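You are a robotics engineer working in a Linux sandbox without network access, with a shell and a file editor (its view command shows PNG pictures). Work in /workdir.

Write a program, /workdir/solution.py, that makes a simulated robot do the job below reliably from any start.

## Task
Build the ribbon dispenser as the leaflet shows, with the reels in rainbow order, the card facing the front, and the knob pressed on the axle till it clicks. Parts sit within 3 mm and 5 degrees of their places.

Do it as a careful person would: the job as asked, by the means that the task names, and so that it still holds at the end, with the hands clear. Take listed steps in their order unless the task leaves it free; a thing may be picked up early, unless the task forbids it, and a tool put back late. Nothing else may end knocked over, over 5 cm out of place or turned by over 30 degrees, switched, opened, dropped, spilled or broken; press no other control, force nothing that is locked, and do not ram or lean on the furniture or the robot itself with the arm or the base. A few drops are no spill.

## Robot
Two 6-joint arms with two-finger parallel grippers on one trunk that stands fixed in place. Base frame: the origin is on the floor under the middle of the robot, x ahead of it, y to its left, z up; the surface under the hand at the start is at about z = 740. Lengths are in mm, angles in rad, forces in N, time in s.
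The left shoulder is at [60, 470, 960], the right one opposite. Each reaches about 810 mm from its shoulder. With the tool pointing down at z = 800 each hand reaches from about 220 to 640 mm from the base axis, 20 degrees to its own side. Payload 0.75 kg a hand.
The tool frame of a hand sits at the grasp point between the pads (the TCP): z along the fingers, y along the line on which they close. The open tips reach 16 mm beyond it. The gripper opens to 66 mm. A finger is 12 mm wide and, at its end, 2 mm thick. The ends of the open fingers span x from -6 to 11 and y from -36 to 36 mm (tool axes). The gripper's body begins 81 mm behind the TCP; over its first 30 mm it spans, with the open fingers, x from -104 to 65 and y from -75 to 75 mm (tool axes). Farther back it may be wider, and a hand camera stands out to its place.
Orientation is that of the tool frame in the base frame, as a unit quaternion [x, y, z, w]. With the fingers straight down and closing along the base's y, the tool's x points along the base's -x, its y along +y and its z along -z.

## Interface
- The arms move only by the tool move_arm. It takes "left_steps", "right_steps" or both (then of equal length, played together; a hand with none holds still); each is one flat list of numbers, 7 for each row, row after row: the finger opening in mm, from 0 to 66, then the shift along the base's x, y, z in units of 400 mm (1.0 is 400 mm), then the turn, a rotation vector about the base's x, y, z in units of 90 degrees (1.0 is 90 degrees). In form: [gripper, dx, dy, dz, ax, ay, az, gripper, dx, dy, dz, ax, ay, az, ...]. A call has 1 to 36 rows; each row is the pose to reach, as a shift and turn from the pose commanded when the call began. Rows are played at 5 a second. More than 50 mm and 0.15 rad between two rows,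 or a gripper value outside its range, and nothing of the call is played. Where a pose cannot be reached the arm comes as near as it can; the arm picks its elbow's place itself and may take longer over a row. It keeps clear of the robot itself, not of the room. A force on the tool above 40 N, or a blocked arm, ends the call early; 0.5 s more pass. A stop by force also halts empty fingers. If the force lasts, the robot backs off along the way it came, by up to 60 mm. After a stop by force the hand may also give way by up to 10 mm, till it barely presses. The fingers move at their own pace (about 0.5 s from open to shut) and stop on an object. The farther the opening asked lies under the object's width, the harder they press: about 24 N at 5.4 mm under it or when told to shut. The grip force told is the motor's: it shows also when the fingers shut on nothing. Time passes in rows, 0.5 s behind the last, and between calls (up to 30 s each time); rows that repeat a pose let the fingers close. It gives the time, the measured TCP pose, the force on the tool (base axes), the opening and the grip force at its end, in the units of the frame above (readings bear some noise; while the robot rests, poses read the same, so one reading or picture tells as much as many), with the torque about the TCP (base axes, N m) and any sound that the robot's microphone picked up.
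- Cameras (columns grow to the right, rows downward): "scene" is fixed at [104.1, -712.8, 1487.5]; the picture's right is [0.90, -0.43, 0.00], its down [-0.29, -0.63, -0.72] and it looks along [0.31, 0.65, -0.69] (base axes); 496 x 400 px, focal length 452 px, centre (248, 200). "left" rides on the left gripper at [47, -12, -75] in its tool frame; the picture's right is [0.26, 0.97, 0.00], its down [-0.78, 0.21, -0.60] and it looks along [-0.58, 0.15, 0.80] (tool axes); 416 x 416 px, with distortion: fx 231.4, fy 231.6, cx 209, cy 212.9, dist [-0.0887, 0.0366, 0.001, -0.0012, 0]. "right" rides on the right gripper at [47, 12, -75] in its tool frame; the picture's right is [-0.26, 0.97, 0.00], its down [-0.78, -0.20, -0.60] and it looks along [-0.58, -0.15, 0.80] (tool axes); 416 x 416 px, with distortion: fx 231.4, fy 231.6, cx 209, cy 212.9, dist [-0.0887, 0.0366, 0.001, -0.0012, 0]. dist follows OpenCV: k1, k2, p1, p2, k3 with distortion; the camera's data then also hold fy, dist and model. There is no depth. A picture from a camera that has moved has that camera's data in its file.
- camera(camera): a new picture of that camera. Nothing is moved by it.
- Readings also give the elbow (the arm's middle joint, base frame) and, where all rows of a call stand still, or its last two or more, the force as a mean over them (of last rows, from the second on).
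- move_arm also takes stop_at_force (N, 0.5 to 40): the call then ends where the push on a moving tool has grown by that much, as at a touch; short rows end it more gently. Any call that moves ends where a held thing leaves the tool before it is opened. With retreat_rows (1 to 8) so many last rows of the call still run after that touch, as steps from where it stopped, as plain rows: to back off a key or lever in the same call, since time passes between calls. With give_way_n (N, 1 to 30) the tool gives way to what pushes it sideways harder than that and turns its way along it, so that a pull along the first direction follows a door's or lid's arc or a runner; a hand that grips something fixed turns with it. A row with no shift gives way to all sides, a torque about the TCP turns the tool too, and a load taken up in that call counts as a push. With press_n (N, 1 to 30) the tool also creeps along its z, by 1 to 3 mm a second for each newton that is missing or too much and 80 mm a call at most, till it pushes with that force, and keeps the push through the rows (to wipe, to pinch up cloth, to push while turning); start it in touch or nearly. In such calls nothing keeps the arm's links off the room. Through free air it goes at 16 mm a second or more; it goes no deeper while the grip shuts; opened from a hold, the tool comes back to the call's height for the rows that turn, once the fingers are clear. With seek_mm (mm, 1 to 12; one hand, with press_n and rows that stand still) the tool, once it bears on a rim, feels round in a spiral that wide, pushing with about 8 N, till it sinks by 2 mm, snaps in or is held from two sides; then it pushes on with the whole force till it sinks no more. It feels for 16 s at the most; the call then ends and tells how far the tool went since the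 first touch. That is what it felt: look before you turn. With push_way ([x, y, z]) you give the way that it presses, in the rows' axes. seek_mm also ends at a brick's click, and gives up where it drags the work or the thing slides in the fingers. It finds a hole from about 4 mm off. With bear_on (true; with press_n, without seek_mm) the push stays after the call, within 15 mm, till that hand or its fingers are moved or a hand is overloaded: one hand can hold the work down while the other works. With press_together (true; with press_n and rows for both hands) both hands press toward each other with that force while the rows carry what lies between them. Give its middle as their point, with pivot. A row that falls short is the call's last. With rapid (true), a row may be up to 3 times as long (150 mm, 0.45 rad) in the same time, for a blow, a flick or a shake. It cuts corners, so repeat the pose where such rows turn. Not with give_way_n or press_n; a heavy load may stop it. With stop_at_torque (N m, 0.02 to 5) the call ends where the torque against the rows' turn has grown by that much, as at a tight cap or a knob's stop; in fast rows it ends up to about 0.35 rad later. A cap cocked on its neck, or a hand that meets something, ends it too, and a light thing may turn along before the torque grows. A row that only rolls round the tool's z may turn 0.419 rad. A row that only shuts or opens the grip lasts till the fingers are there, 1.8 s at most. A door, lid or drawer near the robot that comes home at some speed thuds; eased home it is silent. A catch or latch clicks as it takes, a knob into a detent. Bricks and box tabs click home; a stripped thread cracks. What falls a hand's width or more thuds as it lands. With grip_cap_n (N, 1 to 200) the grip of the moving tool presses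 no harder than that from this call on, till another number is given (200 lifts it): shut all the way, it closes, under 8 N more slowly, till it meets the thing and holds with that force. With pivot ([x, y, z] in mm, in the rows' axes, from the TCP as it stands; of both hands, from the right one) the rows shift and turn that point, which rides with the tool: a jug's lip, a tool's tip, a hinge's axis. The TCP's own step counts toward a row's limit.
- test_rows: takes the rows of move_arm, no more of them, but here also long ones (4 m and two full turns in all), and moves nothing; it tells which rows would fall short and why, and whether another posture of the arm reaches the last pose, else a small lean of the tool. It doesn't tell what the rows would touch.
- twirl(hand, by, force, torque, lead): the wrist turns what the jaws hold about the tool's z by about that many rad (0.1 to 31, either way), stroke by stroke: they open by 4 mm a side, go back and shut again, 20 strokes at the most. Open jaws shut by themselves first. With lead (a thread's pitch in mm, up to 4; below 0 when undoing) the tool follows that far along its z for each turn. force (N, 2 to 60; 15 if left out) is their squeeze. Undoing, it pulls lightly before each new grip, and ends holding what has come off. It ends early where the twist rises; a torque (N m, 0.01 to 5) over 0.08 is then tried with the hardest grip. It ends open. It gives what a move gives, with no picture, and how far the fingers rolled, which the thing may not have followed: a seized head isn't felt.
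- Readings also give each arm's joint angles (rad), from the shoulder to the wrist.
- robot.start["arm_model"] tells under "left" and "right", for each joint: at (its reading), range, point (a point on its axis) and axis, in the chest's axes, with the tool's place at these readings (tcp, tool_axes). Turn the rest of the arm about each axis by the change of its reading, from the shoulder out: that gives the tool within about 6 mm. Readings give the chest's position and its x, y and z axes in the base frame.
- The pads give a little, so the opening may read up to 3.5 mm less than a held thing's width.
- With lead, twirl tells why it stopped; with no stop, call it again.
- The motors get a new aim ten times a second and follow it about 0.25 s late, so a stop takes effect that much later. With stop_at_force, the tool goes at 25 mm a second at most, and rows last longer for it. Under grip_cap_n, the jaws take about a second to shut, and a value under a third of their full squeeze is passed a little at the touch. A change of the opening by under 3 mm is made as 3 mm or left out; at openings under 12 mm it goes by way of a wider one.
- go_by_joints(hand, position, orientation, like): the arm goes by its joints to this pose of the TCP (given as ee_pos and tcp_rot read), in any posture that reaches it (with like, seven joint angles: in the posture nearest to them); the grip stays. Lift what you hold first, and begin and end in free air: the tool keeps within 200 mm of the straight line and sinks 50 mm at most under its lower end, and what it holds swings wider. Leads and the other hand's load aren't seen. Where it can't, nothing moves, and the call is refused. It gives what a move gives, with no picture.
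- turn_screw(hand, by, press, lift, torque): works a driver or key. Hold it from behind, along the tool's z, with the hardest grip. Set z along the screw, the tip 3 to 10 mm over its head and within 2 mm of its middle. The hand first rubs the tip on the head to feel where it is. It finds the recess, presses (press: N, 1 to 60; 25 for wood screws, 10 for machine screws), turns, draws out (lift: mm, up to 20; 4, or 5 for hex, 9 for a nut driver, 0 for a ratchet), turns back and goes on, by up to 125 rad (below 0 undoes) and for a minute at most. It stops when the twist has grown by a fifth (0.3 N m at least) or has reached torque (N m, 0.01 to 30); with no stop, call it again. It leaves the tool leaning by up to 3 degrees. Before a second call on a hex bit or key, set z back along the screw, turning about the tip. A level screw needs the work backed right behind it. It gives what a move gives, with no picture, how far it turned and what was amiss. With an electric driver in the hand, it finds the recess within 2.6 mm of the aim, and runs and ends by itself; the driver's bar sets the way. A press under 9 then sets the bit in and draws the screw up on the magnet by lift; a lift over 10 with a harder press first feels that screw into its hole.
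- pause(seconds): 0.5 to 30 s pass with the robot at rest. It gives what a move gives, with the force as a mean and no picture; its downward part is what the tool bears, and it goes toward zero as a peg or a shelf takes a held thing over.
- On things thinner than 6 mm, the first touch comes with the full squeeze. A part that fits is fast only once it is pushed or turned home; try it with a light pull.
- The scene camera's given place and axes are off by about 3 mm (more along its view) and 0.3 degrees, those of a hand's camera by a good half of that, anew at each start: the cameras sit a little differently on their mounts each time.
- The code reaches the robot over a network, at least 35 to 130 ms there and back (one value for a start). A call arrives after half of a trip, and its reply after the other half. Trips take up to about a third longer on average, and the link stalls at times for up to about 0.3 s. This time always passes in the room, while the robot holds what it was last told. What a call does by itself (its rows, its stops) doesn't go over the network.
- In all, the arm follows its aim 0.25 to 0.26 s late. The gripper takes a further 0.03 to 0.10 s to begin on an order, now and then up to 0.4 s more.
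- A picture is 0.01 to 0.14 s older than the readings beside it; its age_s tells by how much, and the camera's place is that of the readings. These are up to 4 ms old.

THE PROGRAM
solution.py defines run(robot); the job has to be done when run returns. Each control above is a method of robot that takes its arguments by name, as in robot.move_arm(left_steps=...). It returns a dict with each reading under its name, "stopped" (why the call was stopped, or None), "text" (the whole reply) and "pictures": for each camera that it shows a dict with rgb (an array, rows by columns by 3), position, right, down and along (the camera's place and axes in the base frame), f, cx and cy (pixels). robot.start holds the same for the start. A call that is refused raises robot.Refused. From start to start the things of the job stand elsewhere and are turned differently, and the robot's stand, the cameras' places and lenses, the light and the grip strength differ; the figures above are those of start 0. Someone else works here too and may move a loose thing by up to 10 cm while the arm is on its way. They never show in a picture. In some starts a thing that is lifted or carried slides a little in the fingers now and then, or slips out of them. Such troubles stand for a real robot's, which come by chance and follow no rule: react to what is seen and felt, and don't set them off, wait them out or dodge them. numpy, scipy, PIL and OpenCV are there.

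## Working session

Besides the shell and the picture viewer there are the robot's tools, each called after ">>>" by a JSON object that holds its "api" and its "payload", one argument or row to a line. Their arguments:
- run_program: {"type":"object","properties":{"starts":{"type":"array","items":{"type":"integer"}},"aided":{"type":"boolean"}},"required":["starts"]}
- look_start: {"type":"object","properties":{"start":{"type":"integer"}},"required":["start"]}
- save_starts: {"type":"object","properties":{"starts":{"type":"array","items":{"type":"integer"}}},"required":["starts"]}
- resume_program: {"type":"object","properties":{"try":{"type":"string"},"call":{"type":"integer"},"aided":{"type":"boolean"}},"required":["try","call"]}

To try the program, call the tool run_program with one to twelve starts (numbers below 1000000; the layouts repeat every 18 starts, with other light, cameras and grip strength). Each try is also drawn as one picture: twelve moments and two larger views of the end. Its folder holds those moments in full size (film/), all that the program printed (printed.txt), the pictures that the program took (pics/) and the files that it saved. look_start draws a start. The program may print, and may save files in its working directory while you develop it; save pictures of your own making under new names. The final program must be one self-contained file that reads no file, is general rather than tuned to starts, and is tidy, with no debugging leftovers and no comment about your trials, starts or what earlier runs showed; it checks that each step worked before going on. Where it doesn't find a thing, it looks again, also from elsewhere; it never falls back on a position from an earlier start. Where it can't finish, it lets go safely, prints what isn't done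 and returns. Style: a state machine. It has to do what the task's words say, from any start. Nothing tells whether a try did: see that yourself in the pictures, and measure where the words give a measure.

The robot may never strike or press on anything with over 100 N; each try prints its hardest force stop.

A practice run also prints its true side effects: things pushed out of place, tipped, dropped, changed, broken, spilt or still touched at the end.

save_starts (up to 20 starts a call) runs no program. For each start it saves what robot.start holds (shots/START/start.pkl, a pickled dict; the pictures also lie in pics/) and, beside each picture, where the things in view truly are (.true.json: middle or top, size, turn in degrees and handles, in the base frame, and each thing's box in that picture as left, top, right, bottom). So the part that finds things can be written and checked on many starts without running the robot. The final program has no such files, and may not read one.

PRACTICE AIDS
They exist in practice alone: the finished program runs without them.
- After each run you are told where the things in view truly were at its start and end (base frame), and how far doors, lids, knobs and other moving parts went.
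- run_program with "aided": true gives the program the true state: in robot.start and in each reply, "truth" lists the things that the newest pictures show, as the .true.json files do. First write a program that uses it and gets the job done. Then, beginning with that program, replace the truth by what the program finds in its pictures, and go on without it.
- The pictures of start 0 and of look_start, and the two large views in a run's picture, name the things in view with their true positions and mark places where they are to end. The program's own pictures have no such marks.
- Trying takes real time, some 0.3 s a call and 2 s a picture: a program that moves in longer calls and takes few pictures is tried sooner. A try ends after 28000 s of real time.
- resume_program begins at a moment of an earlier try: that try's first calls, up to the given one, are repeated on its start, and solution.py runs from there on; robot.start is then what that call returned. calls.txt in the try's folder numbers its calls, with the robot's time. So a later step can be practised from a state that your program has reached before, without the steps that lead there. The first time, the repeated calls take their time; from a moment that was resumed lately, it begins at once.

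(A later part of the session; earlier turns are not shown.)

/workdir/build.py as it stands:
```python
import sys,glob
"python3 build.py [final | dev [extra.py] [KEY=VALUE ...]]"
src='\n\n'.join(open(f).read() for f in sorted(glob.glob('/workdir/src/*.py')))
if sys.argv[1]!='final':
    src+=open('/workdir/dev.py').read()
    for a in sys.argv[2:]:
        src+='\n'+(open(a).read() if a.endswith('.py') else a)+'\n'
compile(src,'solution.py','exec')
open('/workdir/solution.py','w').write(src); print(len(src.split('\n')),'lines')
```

```bash
cd /workdir && cat src/c_vision.py src/d_survey.py src/e_arm.py
```

```text
# ---------------------------------------------------------------- pictures

Edges = namedtuple('Edges', 'points along')
Fit = namedtuple('Fit', 'pose cov score count')


class Picture:
    """A camera's picture.  Its methods take poses in the camera's frame."""

    def __init__(self, data):
        self.image = np.asarray(data['rgb'], np.float32)
        self.size = np.array(self.image.shape[1::-1])
        self.focal = np.array([data['f'], data.get('fy', data['f'])])
        self.centre = np.array([data['cx'], data['cy']], float)
        self.lens = np.array(data.get('dist', np.zeros(5)), float)
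        self.blocked = np.zeros(self.image.shape[:2], bool)
        self.fields = {}

    def project(self, points):
        depth = np.maximum(points[..., 2], 1)
        x, y = points[..., 0] / depth, points[..., 1] / depth
        k1, k2, p1, p2 = self.lens[:4]
        r = np.minimum(x * x + y * y, 3)
        gain = 1 + r * (k1 + k2 * r)
        return np.stack([x * gain + 2 * p1 * x * y + p2 * (r + 2 * x * x),
                         y * gain + 2 * p2 * x * y + p1 * (r + 2 * y * y)], -1) * self.focal + self.centre

    def sample(self, pixels):
        pixels = pixels.astype(np.float32)
        return cv2.remap(self.image, pixels[..., 0], pixels[..., 1], cv2.INTER_CUBIC, borderMode=cv2.BORDER_REPLICATE)

    def block(self, clouds):
        mask = np.zeros(self.blocked.shape, np.uint8)
        for cloud in clouds:
            cv2.fillConvexPoly(mask, cv2.convexHull(np.rint(self.project(cloud)).astype(np.int32)), 1)
        self.blocked |= cv2.dilate(mask, np.ones((7, 7))) > 0

    def clear(self, points):
        """Which points lie in the picture, and not on the fingers."""
        pixels = self.project(points)
        inside = (points[..., 2] > 20) & (pixels > 5).all(-1) & (pixels < self.size - 6).all(-1)
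        index = np.rint(np.clip(pixels, 0, self.size - 1)).astype(int)
        return inside & ~self.blocked[index[..., 1], index[..., 0]]

    def visible(self, members, T, others=()):
        """The edges of a group of (shape, pose in the group) that show, with the group at T."""
        bodies = [(shape, T @ place, 0.15) for shape, place in members] + [(shape, at, -1.0) for shape, at in others]
        points, along = [], []
        for shape, place in members:
            at = T @ place
            view = inv(at)[:3, 3] - shape.points
            view /= norm(view, axis=1)[:, None]
            a, b = (shape.face1 * view).sum(1), (shape.face2 * view).sum(1)
            shown = np.where(shape.smooth, a * b < 0, np.maximum(a, b) > 0.03) & self.clear(apply(at, shape.points))
            points.append(apply(place, shape.points[shown]))
            along.append(shape.along[shown] @ place[:3, :3].T)
        points, along = np.vstack(points), np.vstack(along)
        for shape, at, skin in bodies:
            shown = ~shape.hides(inv(at)[:3, 3], apply(inv(at) @ T, points), skin)
            points, along = points[shown], along[shown]
        return Edges(points, along)

    def measure(self, edges, T, reach):
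        """How far each edge lies beside its image, how much that counts, and how it changes with the pose."""
        at = apply(T, edges.points)
        pixels = self.project(at)
        tangent = (self.project(at + 0.2 * edges.along @ T[:3, :3].T) - pixels) * 5
        length = norm(tangent, axis=1)
        tangent /= length[:, None] + 1e-9
        normal = tangent[:, ::-1] * (-1, 1)
        steps = np.arange(-reach - 1.5, reach + 1.6, 0.5)
        line = pixels[:, None] + normal[:, None] * steps[:, None]
        profile = sum(self.sample(line + tangent[:, None] * side) for side in (-1, 0, 1)) / 3
        slope = norm(profile[:, 4:] - profile[:, :-4] + profile[:, 3:-1] - profile[:, 1:-3], axis=2) / 2
        a, b, c = slope[:, :-2], slope[:, 1:-1], slope[:, 2:]
        strength = np.where((b > a) & (b >= c), b / (0.06 * norm(profile[:, 3:-3], axis=2) + 5), 0)
        offsets = steps[3:-3] + 0.5 * np.clip((a - c) / (2 * (a - 2 * b + c) - 1e-6), -0.5, 0.5)
        best = np.arange(len(at)), (np.minimum(strength, 3) * np.exp(-(offsets / reach) ** 2)).argmax(1)
        weight = np.minimum(length, 1)
        i, j = cKDTree(pixels).query_pairs(3.6, output_type='ndarray').T
        gap = np.abs(((pixels[i] - pixels[j]) * normal[i]).sum(1))
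        close = (np.abs((normal[i] * normal[j]).sum(1)) > 0.95) & (gap > 0.45) & (gap < 2.2)
        weight[np.unique(np.r_[i[close], j[close]])] *= 0.3
        pull = np.stack([((self.project(at + 0.01 * axis) - pixels) * normal).sum(1) * 100 for axis in T[:3, :3].T], 1)
        return offsets[best], strength[best], weight, np.c_[np.cross(edges.points, pull), pull]

    def fit(self, edges_at, prior, cov, start=None, reaches=(5, 3, 2, 2)):
        """The likeliest pose, given the edges in the picture and a prior pose with its covariance."""
        T, stiffness = prior if start is None else start, inv(cov)
        for reach in reaches:
            edges = edges_at(T)
            if len(edges.points) < 12:
                return Fit(T, cov, 0.0, 0)
            offset, strength, weight, J = self.measure(edges, T, reach)
            trust = weight * np.clip(strength - 0.5, 0, 1) * 4 / (1 + weight.sum() / 30)
            away, d = difference(prior, T), np.zeros(6)
            for width in reach * np.array([1, 0.6, 0.4, 0.3]):
                weighted = J.T * trust / (1 + ((offset - J @ d) / width) ** 2) ** 2
                d = np.linalg.solve(weighted @ J + stiffness, weighted @ offset - stiffness @ away)
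            T = T @ motion(d)
        found = (np.abs(offset - J @ d) < 1) & (strength > 1)
        return Fit(T, inv(weighted @ J + stiffness), weight @ found / weight.sum(), weight.sum())

    def field(self, blur):
        """Edge directions as doubled angles, smeared by blur pixels."""
        if blur not in self.fields:
            smooth = cv2.GaussianBlur(self.image, (0, 0), 0.8)
            gx, gy = cv2.Sobel(smooth, -1, 1, 0) / 8, cv2.Sobel(smooth, -1, 0, 1) / 8
            doubled = np.dstack([(gx * gx - gy * gy).sum(2), (2 * gx * gy).sum(2)])
            doubled /= (norm(doubled, axis=2) + (0.04 * norm(smooth, axis=2) + 4) ** 2)[..., None]
            doubled[self.blocked] = 0
            doubled[[0, 1, 2, 3, -1]] = doubled[:, [0, -1]] = 0
            self.fields[blur] = cv2.GaussianBlur(doubled, (0, 0), blur)
        return self.fields[blur]

    def rate(self, edges, poses, blur):
        """How well the picture's edges run along the given ones, for each of many poses."""
        field, marks = self.field(blur), []
        points, along = edges.points.astype(np.float32), edges.along.astype(np.float32)
        for some in np.array_split(poses.astype(np.float32), len(poses) // 2000 + 1):
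            rotation = some[:, :3, :3].transpose(0, 2, 1)
            at, way = points @ rotation + some[:, None, :3, 3], along @ rotation
            pixels = self.project(at).astype(np.float32)
            seen = cv2.remap(field, pixels[..., 0], pixels[..., 1], cv2.INTER_LINEAR)
            u, v = (way[..., k] * at[..., 2] - way[..., 2] * at[..., k] for k in (0, 1))
            marks.append(((seen[..., 0] * (v * v - u * u) - seen[..., 1] * 2 * u * v) / (u * u + v * v + 1e-6)).mean(1))
        return np.concatenate(marks)

    def scan(self, edges, poses, count):
        """The best few of many poses that differ from each other, each improved by small random steps."""
        marks = self.rate(edges, poses, 3)
        order = np.argsort(-marks)[:600]
        places = self.project(np.stack([apply(T, edges.points[::8]) for T in poses[order]]))
        chosen = []
        for k in range(len(order)):
            if len(chosen) < 3 * count and all(norm(places[k] - places[j], axis=1).mean() > 7 for j in chosen):
                chosen.append(k)
        best, middle = poses[order[chosen]], shift(*edges.points.mean(0))
        size = norm(edges.points - middle[:3, 3], axis=1).mean()
        for blur in (3, 2, 1.2):
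            step = blur * np.median(best[:, 2, 3]) / self.focal[0] * 0.7
            moves = middle @ scattered(np.eye(4), spread(min(step / size / DEG, 6), step), 150) @ inv(middle)
            tried = best[:, None] @ moves
            marks = self.rate(edges, tried.reshape(-1, 4, 4), blur).reshape(len(best), -1)
            best = tried[np.arange(len(best)), marks.argmax(1)]
        return best[np.argsort(-marks.max(1))[:count]]


RANDOM = np.random.default_rng(0)


def scattered(T, cov, count):
    """T itself and random poses around it."""
    d = RANDOM.standard_normal((count, 6)) @ np.linalg.cholesky(cov).T
    d[0] = 0
    moves = np.tile(np.eye(4), (count, 1, 1))
    moves[:, :3, :3], moves[:, :3, 3] = Rotation.from_rotvec(d[:, :3]).as_matrix(), d[:, 3:]
    return T @ moves


def thinned(edges, count):
    """A few of the edge points, spread evenly."""
    distance, chosen = np.full(len(edges.points), np.inf), [0]
    while len(chosen) < min(count, len(edges.points)):
        distance = np.minimum(distance, norm(edges.points - edges.points[chosen[-1]], axis=1))
        chosen.append(distance.argmax())
    return Edges(edges.points[chosen], edges.along[chosen])


def top_edges(members):
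    """The edges of a group that show from anywhere above it."""
    points, along = [], []
    for shape, place in members:
        up = place[2, :3]
        top = (np.maximum(shape.face1 @ up, shape.face2 @ up) > 0.7) & ~shape.smooth
        top |= shape.smooth & ((shape.face1 @ up) * (shape.face2 @ up) <= 0) & (np.abs(shape.along @ up) < 0.3)
        top &= np.abs((shape.face1 - shape.face2) @ up) + ~shape.smooth > 1e-3
        points.append(apply(place, shape.points[top]))
        along.append(shape.along[top] @ place[:3, :3].T)
    return Edges(np.vstack(points), np.vstack(along))


# ---------------------------------------------------------------- calibration

HEIGHTS = {'stand': TABLE + STAND_FEET, 'left mat': TABLE, 'right mat': TABLE}
PASSING = np.r_[[0.002] * 3, [0.4] * 3]


class Survey:
    """A Kalman filter over the arms' errors and the places of the stand and the mats.

    An arm has six joint offsets, a lasting error of the hand's pose, and a passing one that is new in each
    picture.  A place has x, y, yaw and z.
    """

    def __init__(self):
        arm = np.r_[[0.03] * 6, [0.003] * 3, [0.7] * 3, PASSING]
        sigmas = {'left': arm, 'right': arm, **{name: [100, 100, 1, 0.4] for name in HEIGHTS}}
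        ends = np.cumsum([len(s) for s in sigmas.values()])
        self.index = {name: np.arange(end - len(sigmas[name]), end) for name, end in zip(sigmas, ends)}
        self.x, self.P = np.zeros(ends[-1]), np.diag(np.concatenate(list(sigmas.values())) ** 2)

    def reset(self, index, values, sigmas):
        self.x[index] = values
        self.P[index] = self.P[:, index] = 0
        self.P[index, index] = np.square(sigmas)

    def put(self, name, T, shifts, turns):
        """Assumes a place to be near T, within so many mm and degrees."""
        self.reset(self.index[name][:3], [T[0, 3], T[1, 3], yaw_of(T)], [shifts, shifts, turns * DEG])

    def loosen(self, name, shifts, turns):
        index = self.index[name][:3]
        self.P[index, index] += np.square([shifts, shifts, turns * DEG])

    def place(self, name, x=None):
        values = (self.x if x is None else x)[self.index[name]]
        return flat_pose(*values[:3], HEIGHTS[name] + values[3])

    def hand(self, arm, reading, x=None):
        """Where the finger tips truly are when the TCP reads so."""
        e = (self.x if x is None else x)[self.index[arm.name]]
        return forward(arm.side, inverse(arm.side, reading)[0] + e[:6]) @ TCP_TO_TIPS @ motion(e[6:12] + e[12:])

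    def reading(self, arm, hand):
        e = self.x[self.index[arm.name]]
        return forward(arm.side, inverse(arm.side, hand @ inv(TCP_TO_TIPS @ motion(e[6:12] + e[12:])))[0] - e[:6])

    def new_picture(self, arm):
        self.reset(self.index[arm.name][12:], 0, PASSING)

    def predict(self, arm, name, x):
        """A place's pose in the frame of the arm's camera, and its derivative by the state."""
        def seen(state):
            return inv(self.hand(arm, arm.reading, state) @ arm.mount) @ self.place(name, state)
        T, J = seen(x), np.zeros((6, len(x)))
        for k in np.r_[self.index[arm.name], self.index[name]]:
            J[:, k] = difference(T, seen(x + 1e-4 * (np.arange(len(x)) == k))) * 1e4
        return T, J

    def expect(self, arm, name):
        T, J = self.predict(arm, name, self.x)
        return T, J @ self.P @ J.T

    def absorb(self, arm, name, prior, cov, fit):
        """Takes in what a fit has added to its prior."""
        information = inv(fit.cov) - inv(cov)
        pull, x = inv(cov) @ difference(prior, fit.pose), self.x
        for _ in range(2):
            T, J = self.predict(arm, name, x)
            gain = self.P @ J.T @ inv(np.eye(6) + information @ J @ self.P @ J.T)
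            x = self.x + gain @ (pull + information @ (difference(T, fit.pose) + J @ (x - self.x)))
        P = self.P - gain @ information @ J @ self.P
        self.x, self.P = x, (P + P.T) / 2
# ---------------------------------------------------------------- the arms

WIDE, FREE_AIR, NO_LOAD = 66.0, 880.0, np.zeros((0, 3))


def offset(A, B):
    """The turn and the shift from A to B, in the base's axes."""
    return np.r_[rotation_vector(B @ inv(A)), B[:3, 3] - A[:3, 3]]


def moved(T, d):
    return pose(turn(d[:3])[:3, :3] @ T[:3, :3], T[:3, 3] + d[3:])


def raised(T, height):
    return shift(z=height) @ T


def swayed(hand, point, way):
    """The hand's pose when it has swung a point aside about the wrist, which is the nimblest joint."""
    wrist = apply(hand @ inv(TCP_TO_TIPS), -Z * WRIST_TO_TCP)
    return about(wrist, np.cross(way, Z) / (wrist[2] - point[2])) @ hand


def steps_between(A, B, step, turning=0.12):
    d = offset(A, B)
    n = int(max(norm(d[3:]) / step, norm(d[:3]) / turning)) + 1
    return [moved(A, d * k / n) for k in range(1, n + 1)]


class Rig:
    """The robot with its two arms."""

    def __init__(self, robot):
        self.robot, self.survey, self.reply, self.settled = robot, Survey(), robot.start, False
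        self.left, self.right = self.arms = Arm(self, 'left', 1), Arm(self, 'right', -1)

    settled = False  # DEVTMP

    def note(self, reply, settled=False):
        self.reply, self.settled = reply, settled
        for arm in self.arms:
            arm.note(reply)

    def settle(self):
        """Lets the soft joints come to rest, so that the readings hold for the next pictures."""
        if not self.settled:
            self.note(self.robot.pause(seconds=0.5), True)

    def play(self, paths, **options):
        """Plays equally long lists of commanded poses, one for each arm that moves.  False if it was cut short."""
        for first in range(0, len(next(iter(paths.values()))), 36):
            rows = {arm.name + '_steps': arm.rows(path[first:first + 36]) for arm, path in paths.items()}
            self.note(self.robot.move_arm(**rows, **options))
            whole = not self.reply['stopped']
            for arm, path in paths.items():
                arm.command = path[first:first + 36][-1] if whole else arm.reading
            if not whole:
                return False
        return True


class Arm:
    """An arm.  Goals are true poses of the finger tips; the reading and the command are the robot's own."""

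    load = NO_LOAD  # DEVTMP

    def __init__(self, rig, name, side):
        self.rig, self.name, self.side = rig, name, side
        self.note(rig.robot.start)
        self.command, self.lead, self.opening, self.load = self.reading, np.zeros(6), WIDE, NO_LOAD
        self.mount, self.mount_cov = CAMERA_MOUNT[side], spread(0.25, [1.5, 1.5, 4])

    def note(self, reply):
        self.reading = pose(Rotation.from_quat(reply[self.name + '_tcp_rot']).as_matrix(), reply[self.name + '_ee_pos'])
        self.width = reply[self.name + '_grip_width']

    @property
    def hand(self):
        return self.rig.survey.hand(self, self.reading)

    @property
    def camera(self):
        return self.hand @ self.mount

    def rows(self, path):
        d = np.array([offset(self.command, T) for T in path])
        return np.c_[np.full(len(d), self.opening), d[:, 3:] / 400, d[:, :3] / (np.pi / 2)].ravel().tolist()

    def play(self, path, **options):
        return self.rig.play({self: path}, **options)

    def grip(self, opening, rows=3):
        self.opening, self.load = opening, NO_LOAD
        self.play([self.command] * rows)

    def restate(self):
        """Gives the command as a pose, since rows count from a pose that the robot does not tell."""
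        reply = self.rig.robot.go_by_joints(hand=self.name, position=self.command[:3, 3].tolist(),
                                            orientation=Rotation.from_matrix(self.command[:3, :3]).as_quat().tolist())
        self.rig.note(reply)
        self.learn(1)

    def travel(self, goal):
        """Goes through free air, by the joints.  Between the way's ends, hand and load keep high over the table."""
        def outline(T):
            return apply(T @ TCP_TO_TIPS, np.r_[self.load, [Y * WIDE / 2, -Y * WIDE / 2]])

        end = self.rig.survey.reading(self, goal)
        a, b = inverse(self.side, self.command)[0], inverse(self.side, end)[0]
        path, ends = [self.command], [outline(self.command), outline(end)]
        for share in np.linspace(0, 1, 121)[1:]:
            T = forward(self.side, a + (b - a) * share)
            points = outline(T)
            floor = min(FREE_AIR, *(P[:, 2].min() + 1.5 * norm((points - P)[:, :2], axis=1).max() for P in ends))
            T[2, 3] += max(floor - points[:, 2].min(), 0)
            d = offset(path[-1], T)
            if norm(d[3:]) > 28 or norm(d[:3]) > 0.09 or share == 1:
                path += steps_between(path[-1], T, 45, 0.14)
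        whole = self.play(path[1:] + [end])
        self.learn(1)
        if not whole:
            raise Trouble(f'the {self.name} arm was stopped on its way')

    def aim(self, goal):
        """The command that brings the hand to the goal, given how far the joints have trailed of late.

        The shoulder has much friction, so where it has to turn back its lead is changed over at once.
        """
        now, end = (inverse(self.side, T)[0] for T in (self.reading, self.rig.survey.reading(self, goal)))
        if end[1] > now[1] + 0.004 and self.lead[1] < -0.02:
            self.lead[1] = -0.01
        elif end[1] < now[1] - 0.008 and self.lead[1] > -0.026 and norm(offset(self.hand, goal)[3:]) > 6:
            self.lead[1] = -0.034
        return forward(self.side, np.clip(end + self.lead, JOINT_LOW, JOINT_HIGH))

    def learn(self, share):
        self.lead += share * (inverse(self.side, self.command)[0] - inverse(self.side, self.reading)[0] - self.lead)

    def glide(self, goal, step=12.0, **options):
        """Goes along a straight line.  After a short move much of the miss is chance, and counts for less."""
        length = norm(offset(self.hand, goal)[3:])
        path = steps_between(self.command, self.aim(goal), step, 0.07)
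        whole = self.play(path + path[-1:], **options)
        self.learn(min(0.35 + length / 40, 1) if whole else 1)
        if not whole:
            raise Trouble(f'the {self.name} arm was stopped')

    def lower(self, goal, height, step=3.5, slant=np.zeros(3)):
        """Goes down to a height over the goal in short steps, since the joints are most exact while they keep moving.

        The way leans by the slant.  False if the hand is held up.
        """
        now, lead = self.hand[2, 3] - goal[2, 3], None
        for level in np.linspace(now, height, max(int(np.ceil((now - height) / step)), 0) + 1)[1:]:
            level = min(level, now)
            self.glide(shift(*(Z * level + slant * (level - height))) @ goal)
            before, now = now, self.hand[2, 3] - goal[2, 3]
            if lead is None or now - level < 2 or before - now > 2.5:
                lead = self.lead.copy()
            elif now - level > 3.5 and before - now < 1.2:
                self.lead = lead
                return False
        return True

    def rock(self, goal, point, sways):
        """Aims at a goal, and from there swings a point aside by each of the sways."""
        aim = self.aim(goal)
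        self.play([swayed(aim @ TCP_TO_TIPS, point, sway) @ inv(TCP_TO_TIPS) for sway in sways])

    def rise(self, *heights):
        start = self.hand
        for height in heights:
            self.glide(raised(start, height))

    def look(self):
        self.rig.settle()
        picture = Picture(self.rig.robot.camera(camera=self.name)['pictures'][self.name])
        self.rig.survey.new_picture(self)
        if self.opening == WIDE and self.mount_cov[5, 5] > 0.01:
            self.find_fingers(picture)
        picture.block(apply(inv(self.mount), cloud) for cloud in finger_bodies(self.width))
        return picture

    def find_fingers(self, picture):
        """Refines the camera's place on the hand by the outlines of the open fingers."""
        edges, prior = Edges(*finger_edges(self.width)), inv(self.mount)
        starts = scattered(prior, self.mount_cov * 2, 4000)
        starts = starts[np.argsort(-picture.rate(edges, starts, 2))[:400:40]]
        fit = max((picture.fit(lambda T: edges, prior, self.mount_cov, start, (4, 3, 2, 2)) for start in starts),
                  key=lambda fit: fit.score)
        if fit.score > 0.72:
            self.mount, self.mount_cov = inv(fit.pose), fit.cov
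```

```bash
cd /workdir && cat src/f_plan.py src/g_scene.py dev.py; cat sm.sh rg.sh
```

```text
# ---------------------------------------------------------------- where hands can reach

def hold_at(position, heading, tilt, back=0.0):
    """The hand's pose in a thing's frame, with its tips so far back from a position.  Angles are in degrees."""
    return shift(*position) @ hand_turn(heading * DEG, tilt * DEG) @ shift(z=-back)


def leaning(side, angle=9.0, clear=2.3):
    """A divider's pose in its seat when it stands on one corner of its tab, so far clear of that end of the slot."""
    return shift(y=-clear * side) @ about(TAB_CORNER * (1, side, 1), X * -angle * DEG * side)


@dataclass
class Kind:
    """How the parts of one kind are handled."""
    shape: Shape
    width: float                    # between the fingers
    lift: float                     # how high it is carried over its place
    holds: dict                     # poses of the hand on it by tilt, the preferred tilt first
    mishaps: tuple                  # poses, from its seat, in which it may come to rest if it does not go in
    gate: float = 13.0              # the height over its seat where it begins to go in
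    play: tuple = (1.2, 2.5)        # how far its bottom may be off there, along the stand's x and y
    slack: float = 6.0              # how far the fingers open to let it go
    drops: bool = False             # the fingers don't fit beside its seat, so it is let go at the gate
    spins: bool = False             # it is round about its x
    flips: bool = False             # it looks the same after half a turn about its z
    rolls: bool = False             # it may be put down with another tilt than it was taken with
    stations: tuple = (0,)          # where it has to go along its x, from its seat

    @property
    def hold(self):
        return next(iter(self.holds.values()))[0]

    def like(self, T, other):
        """Of the poses that look the same as T, the one that is turned most like the other."""
        poses = [T, T @ turn(Z * np.pi)][:1 + self.flips]
        if self.spins:
            turns = [inv(P) @ other for P in poses]
            poses = [P @ turn(X * np.arctan2(R[2, 1] - R[1, 2], R[1, 1] + R[2, 2])) for P, R in zip(poses, turns)]
        return min(poses, key=lambda P: norm(difference(P, other)[:3]))

    def ease(self, side, T, hold, stations=(0,)):
        """The least margin of a hold on a part at T, lifted too, and at the stations along its x."""
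        return np.min([margin(side, raised(T @ shift(x) @ hold, up)) for x in stations for up in (0, self.lift)], 0)

    def ways(self, side, T):
        """The pairs of holds, to take a part from T and to put it down, each with the cost of its tilts."""
        ranked = [(rank, tilt, hold) for rank, (tilt, holds) in enumerate(self.holds.items()) for hold in holds]
        takes = [(rank - min(self.ease(side, T, hold), 20) / 4, tilt, hold) for rank, tilt, hold in ranked
                 if self.ease(side, T, hold) > -8]
        ways = []
        for rank, tilt, hold in ranked:
            fitting = [take for take in takes if self.rolls or take[1] == tilt]
            if fitting:
                cost, _, take = min(fitting, key=lambda entry: entry[0])
                ways.append((cost + rank, take, hold))
        return ways


def holds(position, headings, tilts, back=0.0):
    return {tilt: [hold_at(position, heading, tilt, back) for heading in headings] for tilt in tilts}


REEL_KIND = Kind(REEL, 14.1, 75, holds((0, 0, 0), (90, -90), (10, 20, 0, 30, -10, 40, -20), 16), (shift(z=9),),
                 spins=True, flips=True, rolls=True)
END_REEL_KIND = Kind(REEL, 14.1, 75, holds((0, 0, 0), (90, -90), (0, 10, 20, -10, 30, -20), 16), (shift(z=9),),
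                     20, (1.1, 2.5), drops=True, spins=True, flips=True, rolls=True)
DIVIDER_KIND = Kind(DIVIDER, 3, 85, holds((0, 0, 29), (90, -90), (10, 15, 5, 20, 0, 25, 30, -10, 35, 40, -20)),
                    (shift(z=8), leaning(1, 11, 1.5), leaning(-1, 11, 1.5)), 14, (1.2, 2.0), flips=True)
AXLE_KIND = Kind(AXLE, 21.8, 30, holds((7, 0, -5), (180,), (25, 30, 20, 35, 40)), (shift(12),),
                 slack=14, spins=True, stations=(0, 255))
KNOB_KIND = Kind(KNOB, 22, 30, holds((-7, 0, -3), (0,), (40, 35, 30, 25, 20)), (shift(-7),),
                 slack=14, spins=True, stations=(0, -40))
BAR_KIND = Kind(BAR, 12, 65, holds((0, 0, 1.5), (180, 0), (10, 20, 0, 30)),
                (shift(z=11), *(about(X * s * PIN_X, Y * s * 0.055) for s in (-1, 1))), 15, (0.9, 1.1), 5, flips=True)
CARD_KIND = Kind(CARD, 2, 70, holds((0, 0, 15), (0,), (10, 20, 0, 30)),
                 tuple(about(X * s * 27.5, Y * s * 0.13) for s in (-1, 1)), 11, (1.3, 0.8))
BACKINGS = [hold_at((7, 0, -5), 180, tilt) for tilt in (40, 35, 30, 25, 20)]


def clearance(A, a, B, b):
    """How far apart the outlines of two shapes lie on the table."""
    gaps = []
    for T, inner, outer in ((inv(A) @ B, b, a), (inv(B) @ A, a, b)):
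        corners = T[..., :2, :3] @ inner.corners.T + T[..., :2, 3:]
        gaps.append(np.maximum(corners.min(-1) - outer.high[:2], outer.low[:2] - corners.max(-1)).max(-1))
    return np.maximum(*gaps)


class Floor:
    """The free part of the table between the mats, where the stand may go."""

    def __init__(self, left_mat, right_mat):
        self.mats = (left_mat, LEFT_MAT), (right_mat, RIGHT_MAT)
        self.front = min(apply(T, shape.corners)[:, 0].min() for T, shape in self.mats)
        self.back = left_mat[0, 3] + 140

    def room(self, stands):
        xs = stands[..., 0, :3] @ STAND.corners.T + stands[..., 0, 3:]
        return np.min([xs.min(-1) - self.front, self.back - xs.max(-1)]
                      + [clearance(stands, STAND, T, shape) - 12 for T, shape in self.mats], 0)

    def sample(self, count):
        sides = [T[1, 3] for T, _ in self.mats]
        states = RANDOM.uniform([self.front + 55, sides[1] + 200, -np.pi], [self.front + 230, sides[0] - 200, np.pi], (count, 3))
        return states[self.room(flat_pose(*states.T, HEIGHTS['stand'])) > 0]


PLATE_HOLDS = [hold_at((end * 100.3, AXLE_Y, 40), 90 + 90 * end, tilt) for end in (-1, 1) for tilt in (-15, 0, 15, 30)]


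def plan_drag(floor, stand, steps, sides):
    """The arm's side, its hold and the way for a drag towards a pose that suits as many of the next steps as can be.

    A step gives its margin for each of many poses of the stand.
    """
    states = floor.sample(9000)
    stands = flat_pose(*states.T, HEIGHTS['stand'])
    least, worth, goals = np.full(len(states), 25.0), np.zeros(len(states)), np.arange(len(states))
    for k, step in enumerate(steps):
        margins = step(stands[goals])
        goals, margins = goals[margins > 5], margins[margins > 5]
        if not len(goals):
            break
        least[goals] = np.minimum(least[goals], margins)
        worth[goals] = 100 + 30 * k + 4 * least[goals]
    goals = np.argsort(-worth)[:min(400, np.count_nonzero(worth))]
    if not len(goals):
        raise Trouble('the stand has no place where the hands reach it')

    def ways(origins, ends):
        d = ends - origins
        d[..., 2] = wrapped(d[..., 2])
        return d

    lever = np.array([1, 1, 150])
    cost = (norm(ways(states[:, None], states[goals]) * lever, axis=2) - worth[goals]).min(1)
    cost = np.where(worth > 0, -worth, cost + 150)
    here = np.array([stand[0, 3], stand[1, 3], yaw_of(stand)])
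    d = ways(here, states)
    cost += 0.15 * norm(d * lever, axis=1)
    paths = flat_pose(*(here + d * np.linspace(0, 1, 13)[:, None, None]).transpose(2, 0, 1), HEIGHTS['stand'])
    free = floor.room(paths).min(0) >= min(0, floor.room(stand)) - 1
    paths, cost, d = paths[:, free], cost[free], d[free]
    best = None
    for side in sides:
        for hold in PLATE_HOLDS:
            if free.any() and min(margin(side, raised(stand @ hold, up)) for up in (0, 60)) > 0:
                ease = np.minimum(margin(side, paths @ hold).min(0), margin(side, raised(paths[-1] @ hold, 60)))
                joints = inverse(side, paths @ hold @ inv(TCP_TO_TIPS))[0]
                ease[np.abs(np.diff(joints, axis=0)).max((0, 2)) > 1] = -1
                total = np.where(ease > 0, cost - np.minimum(ease, 25), np.inf)
                if np.isfinite(total.min()) and (best is None or total.min() < best[0]):
                    best = total.min(), side, hold, here + d[total.argmin()]
    if best is None:
        raise Trouble('no hand can take hold of the stand')
    return best[1:]
# ---------------------------------------------------------------- what stands where

PLACES = {'stand': STAND, 'left mat': LEFT_MAT, 'right mat': RIGHT_MAT}
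REGIONS = {'stand': ([310, -230, -np.pi], [630, 210, np.pi]),
           'left mat': ([370, 100, -112 * DEG], [640, 450, -68 * DEG]),
           'right mat': ([410, -510, -112 * DEG], [680, -160, -68 * DEG])}
GOOD = 0.68
ALONG_PADS = np.array([0, 1, 0, 1, 0, 1])


class Part:
    """A part.  It lies at a pose in its holder, which is a place or an arm."""

    def __init__(self, name, kind, arm, home, seat=None):
        self.name, self.kind, self.shape, self.arm, self.seat = name, kind, kind.shape, arm, seat
        self.holder, self.at, self.home, self.cov = arm.name + ' mat', home, home, None


class Scene:
    """Keeps track of the places and the parts, from the pictures."""

    def __init__(self, rig):
        self.rig, self.survey, self.found = rig, rig.survey, set()
        left, right = rig.arms
        self.reels = [Part('reel', REEL_KIND, left, home) for home in REEL_HOMES]
        self.dividers = [Part(f'divider {k + 1}', DIVIDER_KIND, right, home, shift(PITCH * (k - 3), AXLE_Y, AXLE_Z))
                         for k, home in enumerate(DIVIDER_HOMES)]
        self.axle = Part('axle', AXLE_KIND, right, AXLE_HOME, shift(PLATE_OUT, AXLE_Y, AXLE_Z))
        self.knob = Part('knob', KNOB_KIND, left, KNOB_HOME, shift(-PLATE_OUT, AXLE_Y, AXLE_Z))
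        self.bar = Part('guide bar', BAR_KIND, right, BAR_HOME, shift(0, PIN_Y, POST_TOP))
        self.card = Part('card', CARD_KIND, left, CARD_HOME, shift(0, SLOT_Y, DECK))
        self.parts = self.reels + self.dividers + [self.axle, self.knob, self.bar, self.card]

    def frame(self, holder):
        return holder.hand if isinstance(holder, Arm) else self.survey.place(holder)

    def pose(self, part):
        return self.frame(part.holder) @ part.at

    def grasp(self, part, arm, hold):
        """Notes that the fingers have closed on a part, which squares it between them."""
        off = difference(np.eye(4), part.kind.like(inv(arm.hand) @ self.pose(part), inv(hold)) @ hold)
        part.holder, part.at = arm, motion(off * ALONG_PADS) @ inv(hold)
        part.cov, arm.load = carried(spread(0.35, 0.5), part.at), apply(part.at, part.shape.corners)

    def obstacles(self, arm, parts=(), place=None):
        """All but some parts and a place, as the arm's camera has them."""
        things = [(PLACES[name], self.survey.place(name)) for name in self.found if name != place]
        things += [(p.shape, self.pose(p)) for p in self.parts
                   if p not in parts and (p.holder in self.found or isinstance(p.holder, Arm))]
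        to_camera = inv(arm.camera)
        return [(shape, to_camera @ T) for shape, T in things]

    def group(self, name):
        """A place with the parts that help to find it."""
        parts = [p for p in self.parts if p.holder == name != 'stand']
        return parts, [(PLACES[name], np.eye(4))] + [(p.shape, p.at) for p in parts]

    def locate(self, arm, picture, name):
        """Finds a place near where it is expected.  True if it is there."""
        parts, members = self.group(name)
        others = self.obstacles(arm, parts, name)
        prior, cov = self.survey.expect(arm, name)
        fit = match(picture, members, others, prior, cov, 40)
        if fit.score > GOOD:
            self.survey.absorb(arm, name, prior, cov, fit)
        return fit.score > GOOD

    def search(self, arm, picture, name):
        """Finds a place anywhere in its region.  True if it is in the picture."""
        parts, members = self.group(name)
        camera = arm.camera
        low, high = REGIONS[name]
        places = flat_pose(*RANDOM.uniform(low, high, (90000 if name == 'stand' else 40000, 3)).T, HEIGHTS[name])
        loaded = [(part.shape, part.at) for part in self.parts if part.holder == name and part not in parts]
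        others = self.obstacles(arm, [part for part in self.parts if part.holder == name], name)
        before, fits = (self.survey.x.copy(), self.survey.P.copy()), []
        for start in picture.scan(thinned(top_edges(members + loaded), 140), inv(camera) @ places, 6):
            self.survey.put(name, camera @ start, 25, 10)
            prior, cov = self.survey.expect(arm, name)
            fit = picture.fit(lambda T: picture.visible(members, T, others + [(shape, T @ at) for shape, at in loaded]),
                              prior, cov, start, (7, 5, 3, 2, 2))
            fits.append((fit.score * (fit.count > 100), start, prior, cov, fit))
        score, start, prior, cov, fit = max(fits, key=lambda entry: entry[0])
        self.survey.x, self.survey.P = before
        if score > GOOD:
            self.survey.put(name, camera @ start, 25, 10)
            self.survey.absorb(arm, name, prior, cov, fit)
            self.found.add(name)
        return score > GOOD

    def compare(self, arm, picture, part, rests):
        """How well a part shows at each of some poses in the stand, as a list of one; empty if it is hidden."""
        members, others = [(CROWN if part.shape is DIVIDER else part.shape, np.eye(4))], self.obstacles(arm, [part])
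        fits = [picture.fit(lambda T: picture.visible(members, T, others), inv(arm.camera) @ self.frame('stand') @ rest,
                            spread([0.8, 1.3, 0.8], 0.9), None, (3, 2)) for rest in rests]
        return [[fit.score for fit in fits]] if fits[0].count > 12 else []

    def inspect(self, arm, picture, part, cov):
        """Finds a part near where it is expected, and notes its pose.  True if it is there."""
        camera = arm.camera
        fit = match(picture, [(part.shape, np.eye(4))], self.obstacles(arm, [part]), inv(camera) @ self.pose(part), cov, 12)
        if fit.score > GOOD:
            part.at, part.cov = inv(self.frame(part.holder)) @ camera @ fit.pose, fit.cov
        return fit.score > GOOD

    def inspect_held(self, arm, picture, part, turns=0.6, shifts=0.6):
        """Finds a part in the fingers, where it may have slid along the pads by so many degrees and mm."""
        across = 0.05 if arm is part.holder else 0.6
        cov = part.cov + carried(spread([across, turns, across], [shifts, across, shifts]), part.at)
        before = part.at
        found = self.inspect(arm, picture, part, cov)
        if found and arm is not part.holder:
            part.at = motion(difference(np.eye(4), part.at @ inv(before)) * ALONG_PADS) @ before
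            part.cov = carried(spread(0.3, 0.3), part.at)
        return found

    def ribbon_colour(self, arm, picture, reel):
        """The mean colour of what shows of a reel's ribbon, as a list of one; empty if too little shows."""
        around = np.vstack([ring(circle(0, 0, 24.2, 48), 0, x) for x in (-3, 0, 3)])
        T = inv(arm.camera) @ self.pose(reel)
        points = apply(T, around)
        outward = (around * (0, 1, 1)) @ T[:3, :3].T / 24.2
        shown = picture.clear(points) & (dot(outward, points) < -0.5 * norm(points, axis=1))
        for shape, at in self.obstacles(arm, [reel]):
            shown &= ~shape.hides(inv(at)[:3, 3], apply(inv(at), points), -2.0)
        return [np.median(picture.sample(picture.project(points[shown])[None])[0], 0)] if shown.sum() > 12 else []


def match(picture, members, others, prior, cov, least):
    """Fits a group to a picture, starting from several poses if need be.  Too few edges give no score."""
    def edges_at(T):
        return picture.visible(members, T, others)

    def scored(start):
        fit = picture.fit(edges_at, prior, cov, start)
        return fit._replace(score=fit.score * (fit.count >= least))

    best = scored(prior)
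    edges = edges_at(prior)
    if best.score < 0.8 and len(edges.points) >= least:
        starts = picture.scan(thinned(edges, 120), scattered(prior, cov * 1.5, 4000), 3)
        best = max([best] + [scored(start) for start in starts], key=lambda fit: fit.score)
    return best


# ================================================================ DEV ONLY
import os, sys, time, pickle, types, traceback
np.set_printoptions(suppress=True, linewidth=220, precision=1)
_mod = types.ModuleType('sol'); sys.modules['sol'] = _mod
for _k, _v in list(globals().items()):
    if isinstance(_v, type) and _v.__module__ == __name__ or _k in ('Edges', 'Fit'):
        _v.__module__ = 'sol'; setattr(_mod, _k, _v)
_SHAPES = {k: v for k, v in globals().items() if isinstance(v, (Shape, Kind))}
class DEV:
    calls = 0; log = None; rec = []; n = 0; t = 0; truth = {}; overlay = True
def log(*a):
    if DEV.log is None: DEV.log = open('log.txt', 'w')
    print('[%d]' % DEV.calls, *a, file=DEV.log, flush=True)
def show(T):
    return '%s r%s' % (np.round(T[:3, 3], 1), np.round(rotation_vector(T) / DEG, 1))
def showd(d):
    return '%s r%s' % (np.round(d[3:], 1), np.round(d[:3] / DEG, 1))
class Spy:
    def __init__(s, robot):
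        s.r = robot; s.start = robot.start; s.Refused = robot.Refused
    def __getattr__(s, name):
        def call(**k):
            DEV.calls += 1
            r = getattr(s.r, name)(**k)
            q = dict(r); q['pictures'] = {c: {a: b for a, b in p.items() if a != 'rgb'} for c, p in r.get('pictures', {}).items()}
            DEV.rec.append((DEV.calls, name, k, q)); DEV.t = r.get('t', DEV.t)
            for th in r.get('truth') or []: DEV.truth.setdefault(th['name'], {})[0] = th
            extra = [l for l in r['text'].split('\n') if not l.startswith(('t:', 'left_', 'right_', 'chest', 'left joints', 'right joints', 'stops so far'))]
            if name != 'camera' and (extra or r['stopped']): log('REPLY', name, (r['stopped'] or '')[:100], '|', ' / '.join(l for l in extra if not l.startswith('stopped'))[:400])
            return r
        return call
class _P(pickle.Pickler):
    def persistent_id(s, o):
        if isinstance(o, Spy): return 'robot'
        if isinstance(o, (Shape, Kind)): return [k for k, v in _SHAPES.items() if v is o][0]
class _U(pickle.Unpickler):
    def persistent_load(s, k): return DEV.robot if k == 'robot' else _SHAPES[k]
def checkpoint(job, tag):
    os.makedirs('ck', exist_ok=True)
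    with open('ck/%d.pkl' % DEV.calls, 'wb') as f: _P(f).dump(job)
    log('=====', tag, 't=%.0f' % DEV.t, 'real %.0f' % (time.time() - DEV.t0))
def overlay(picture, members, others, T, tag):
    if not DEV.overlay: return
    os.makedirs('ov', exist_ok=True); S = 2
    im = cv2.resize((255 * (picture.image / 255) ** 0.7).astype(np.uint8), None, fx=S, fy=S, interpolation=cv2.INTER_CUBIC)
    e = picture.visible(members, T, others)
    if len(e.points):
        off, st, w, J = picture.measure(e, T, 2)
        for p, ok in zip(picture.project(apply(T, e.points)), (np.abs(off) < 1) & (st > 1)):
            cv2.circle(im, tuple(int(v) for v in np.rint(((p + .5) * S - .5) * 8)), 8, (0, 255, 0) if ok else (255, 0, 0), -1, 16, 3)
    DEV.n += 1
    cv2.imwrite('ov/%04d_%d_%s.jpg' % (DEV.calls, DEV.n, tag.replace(' ', '')), im[::-1, ::-1, ::-1], [1, 88])
_match = match
def match(picture, members, others, prior, cov, least):
    t = time.time(); fit = _match(picture, members, others, prior, cov, least)
    tag = [k for k, v in _SHAPES.items() if v is members[0][0]][0]
    log('  fit', tag, 'score %.2f n %d' % (fit.score, fit.count), 'moved', showd(difference(prior, fit.pose)), 'sd', showd(np.sqrt(np.diag(fit.cov))), '%.2fs' % (time.time() - t))
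    overlay(picture, members, others, fit.pose, tag)
    return fit
_search = Scene.search
def _s(self, arm, picture, name):
    t = time.time(); ok = _search(self, arm, picture, name); T = self.survey.place(name)
    log('  search', arm.name, name, ok, np.r_[T[:3, 3], yaw_of(T) / DEG], '%.2fs' % (time.time() - t))
    parts, members = self.group(name)
    overlay(picture, members, self.obstacles(arm, parts, name), inv(arm.camera) @ T, 'search' + name)
    return ok
Scene.search = _s
_play = Rig.play
def _pl(self, paths, **o):
    r = _play(self, paths, **o); DEV.rec[-1][3]['_cmd'] = {a.name: a.command for a in self.arms}
    return r
Rig.play = _pl
_glide = Arm.glide
def _g(self, goal, *a, **k):
    h = self.hand; r = _glide(self, goal, *a, **k); rep = self.rig.reply
    log('  glide', self.name, 'by', offset(h, goal)[3:], 'err', showd(offset(goal, self.hand)), 'lead', offset(self.reading, self.command)[3:], 'F', np.array(rep[self.name + '_wrist_force']), 'w', self.width)
    return r
Arm.glide = _g
_travel = Arm.travel
def _t(self, goal, *a, **k):
    r = _travel(self, goal, *a, **k)
    log('  travel', self.name, goal[:3, 3], 'margin %d' % margin(self.side, goal), 'err', showd(offset(goal, self.hand)))
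    return r
Arm.travel = _t
_grip = Arm.grip
def _gr(self, opening, *a, **k):
    h = self.hand; r = _grip(self, opening, *a, **k)
    log('  grip', self.name, opening, '->', self.width, self.rig.reply[self.name + '_finger_force'], 'hand moved', showd(offset(h, self.hand)))
    return r
Arm.grip = _gr
_enter = Job.enter
def _e(self, state):
    self.dev_state = state.__name__; checkpoint(self, state.__name__ + ' ' + (self.todo[0].name if getattr(self, 'todo', None) else ''))
    if STOP and STOP(self, state.__name__): log('STOP'); return None
    return _enter(self, state)
Job.enter = _e
def run(robot):
    DEV.t0 = time.time(); DEV.robot = robot = Spy(robot)
    try:
        if RESUME:
            DEV.calls = int(os.path.basename(RESUME)[:-4])
            job = _U(open(RESUME, 'rb')).load(); state = getattr(job, FIRST or job.dev_state)
        else:
            job = Job(robot); state = job.look_around
        DEV.job = job
        job.run(state)
        if AFTER: AFTER(job)
    except Exception:
        print(traceback.format_exc()[-400:]); log(traceback.format_exc())
    finally:
        pickle.dump(DEV.rec, open('rec.pkl', 'wb'))
        print('calls', DEV.calls, 'sim %.0f s, real %.0f s' % (DEV.t, time.time() - DEV.t0))
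RESUME = FIRST = STOP = AFTER = None
Job.troubles = 0
#!/bin/bash
# summary of a run's log
grep -E "SEATED|GATE|DOWN|SWE|SWAY|TIP|\] AT |REPLY|===== (drag|rec|find)|Trouble|TROUBLE|NOTE" $1/log.txt | cut -c1-150 | tail -${2:-60}
#!/bin/bash
awk -F'[][]' -v a=$2 -v b=$3 '$2>=a && $2<=b' $1/log.txt | grep -v -E "${4:-xxxx}" | sed 's/  */ /g' | cut -c1-${5:-140} | head -70
```

```bash
cd /workdir && python3 build.py dev "STOP=lambda j,s: s=='press'"
```

```text
1761 lines
```

>>> {"api": "run_program", "payload": {
  "starts": [18]
}}

```text
start 18: the program ran to its end; ended at 1316 s after 1143 calls; force stops 0; side effects: rb axle is still touched; rb knob is still touched; picture: runs/026_start18/film.png
truly, at the start (base frame, mm): ribbon stand middle [409.0, -47.0, 776.0], turned 149.0 degrees; ribbon reel middle [515.0, 331.0, 772.0], turned 179.0 degrees; ribbon reel middle [419.0, 272.0, 772.0], turned 179.0 degrees; ribbon reel middle [514.0, 211.0, 772.0], turned 179.0 degrees; ribbon reel middle [420.0, 392.0, 772.0], turned 179.0 degrees; ribbon reel middle [419.0, 212.0, 772.0], turned 179.0 degrees; ribbon reel middle [514.0, 271.0, 772.0], turned 179.0 degrees; ribbon reel middle [420.0, 332.0, 772.0], turned 179.0 degrees; ribbon reel middle [515.0, 391.0, 772.0], turned 179.0 degrees; plywood divider middle [525.0, -212.0, 782.0], turned 2.0 degrees; plywood divider middle [526.0, -250.0, 782.0], turned 2.0 degrees; plywood divider middle [528.0, -288.0, 782.0], turned 2.0 degrees; plywood divider middle [529.0, -326.0, 782.0], turned 2.0 degrees; plywood divider middle [530.0, -364.0, 782.0], turned 2.0 degrees; plywood divider middle [532.0, -402.0, 782.0], turned 2.0 degrees; axle rod middle [438.0, -329.0, 763.0], turned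 -178.0 degrees
truly, at the end (base frame, mm): ribbon stand middle [446.0, 24.0, 776.0], turned -107.0 degrees; ribbon reel middle [492.0, 101.0, 781.0], turned -19.0 degrees; ribbon reel middle [483.0, 78.0, 780.0], turned -17.0 degrees; ribbon reel middle [476.0, 54.0, 781.0], turned -18.0 degrees; ribbon reel middle [471.0, 30.0, 780.0], turned 163.0 degrees; ribbon reel middle [462.0, 6.0, 781.0], turned 162.0 degrees; ribbon reel middle [455.0, -18.0, 781.0], turned 163.0 degrees; ribbon reel middle [446.0, -41.0, 781.0], turned 163.0 degrees; ribbon reel middle [441.0, -66.0, 781.0], turned 163.0 degrees; plywood divider middle [488.0, 89.0, 790.0], turned 162.0 degrees; plywood divider middle [480.0, 66.0, 790.0], turned 163.0 degrees; plywood divider middle [473.0, 42.0, 790.0], turned 163.0 degrees; plywood divider middle [465.0, 18.0, 790.0], turned 163.0 degrees; plywood divider middle [458.0, -6.0, 790.0], turned 163.0 degrees; plywood divider middle [451.0, -30.0, 790.0], turned 162.0 degrees; plywood divider middle [443.0, -54.0, 790.0], turned 162.0 degrees
calls 1143 sim 1316 s, real 637 s
```

```bash
cd /workdir && ./sm.sh runs/026_start18 300 | grep -v -E "GATE|SWAY|DOWN" | cut -c1-130 | tail -90; ls runs/026_start18/ck | sort -n | tail -5
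```

```text
[54] ===== drag_stand red reel t=106 real 33
[130] SEATED red reel right [[90 49]]
[185] SEATED orange reel right [[85 52]]
[240] SEATED yellow reel right [[90 48]]
[294] SEATED green reel right [[86 43]]
[348] SEATED teal reel right [[87 46]]
[402] SEATED blue reel right [[88 47]]
[456] SEATED purple reel right [[88 50]]
[510] SEATED pink reel right [[50 56]]
[515] SEATED pink reel left [[86 49]]
[573] SEATED divider 1 left [[79 28 24 41]]
[631] SEATED divider 2 left [[76 20 17 31]]
[678] SWEEP 5 [-2.5 -0.3  9.4]
[679] SWEPT [-2.5 -1.8  9.3]
[681] SWEEP 9 [-2.2 -2.3  9.1]
[682] SWEPT [-0.1  0.4  3.4]
[691] SEATED divider 3 left [[81 25 18 17]]
[746] SEATED divider 4 left [[78 11 12 19]]
[805] SEATED divider 5 left [[76 14 11 20]]
[864] SEATED divider 6 left [[77 12 12 23]]
[921] SEATED divider 7 left [[71 18 18 20]]
[921] ===== drag_stand axle t=1093 real 485
[991] TIP [ 9.3 -1.  -0.8]
[992] TIP [ 7.7 -0.6 -0.3]
[993] TIP [ 6.2 -1.2 -1.3]
[994] TIP [ 5.  -0.1 -0.3]
[1000] TIP 7 [-6.5 -0.5  0.4] stand [446.9  17.1 741.3] r[  -0.    -0.  -108.4]
[1006] TIP 24.47226485743272 [-25.    0.7  -1.6] stand [446.8  17.2 741.3] r[  -0.    -0.  -108.5]
[1012] TIP 42.98210555662857 [-41.7   0.2  -1.1] stand [446.9  17.  741.3] r[  -0.    -0.  -108.4]
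[1018] TIP 59.74013164418918 [-60.4  -0.3  -0. ] stand [446.8  17.1 741.3] r[  -0.    -0.  -108.4]
[1024] TIP 78.44246668420669 [-78.    0.6  -0.1] stand [446.8  17.5 741.3] r[  -0.    -0.  -108.4]
[1030] TIP 95.98224440650316 [-97.5  -0.1  -0.8] stand [446.9  17.3 741.3] r[  -0.    -0.  -108.4]
[1036] TIP 115.46350229672461 [-115.8    0.4   -2.1] stand [446.8  17.1 741.3] r[  -0.    -0.  -108.4]
[1042] TIP 133.84260385150327 [-134.2   -0.9   -0.3] stand [446.7  17.2 741.3] r[  -0.    -0.  -108.4]
[1048] TIP 152.18697216263985 [-153.     0.6    1.1] stand [447.1  17.4 741.3] r[  -0.    -0.  -108.5]
[1054] TIP 170.98526337041721 [-171.2   -0.2    0.2] stand [447.   17.3 741.3] r[  -0.    -0.  -108.5]
[1060] TIP 189.23037723885676 [-189.    -1.     0.7] stand [447.2  17.2 741.3] r[  -0.    -0.  -108.5]
[1066] TIP 206.9836944221532 [-207.3    1.6   -0. ] stand [446.5  16.6 741.3] r[  -0.    -0.  -108.2]
[1072] TIP 225.26613953249444 [-224.6    0.6   -1.7] stand [446.4  16.8 741.4] r[  -0.    -0.  -108.3]
[1078] SEATED axle left [[81  9]]
[1133] TIP [-25.1  -3.1  -6.2]
[1134] TIP [-21.3  -3.5  -5.6]
[1135] TIP [-17.8  -2.7  -4.9]
[1136] TIP [-17.1  -0.6  -3. ]
[1137] TIP [-16.6  -0.5  -2.9]
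[1138] TIP [-16.7   0.6  -2.1]
[1139] TIP [-16.6   0.9  -1.6]
[1140] TIP [-14.5   1.8  -0.8]
[1141] TIP [-12.9   0.6  -1.3] right [114.   21.4  33.8]
[1142] TIP [-11.2  -0.7  -2.3] right [114.2  21.4  33.6]
[1143] TIP [-11.   -0.1  -2.2] right [114.2  21.4  33.7]
1072.pkl
1076.pkl
1078.pkl
1098.pkl
1143.pkl
```

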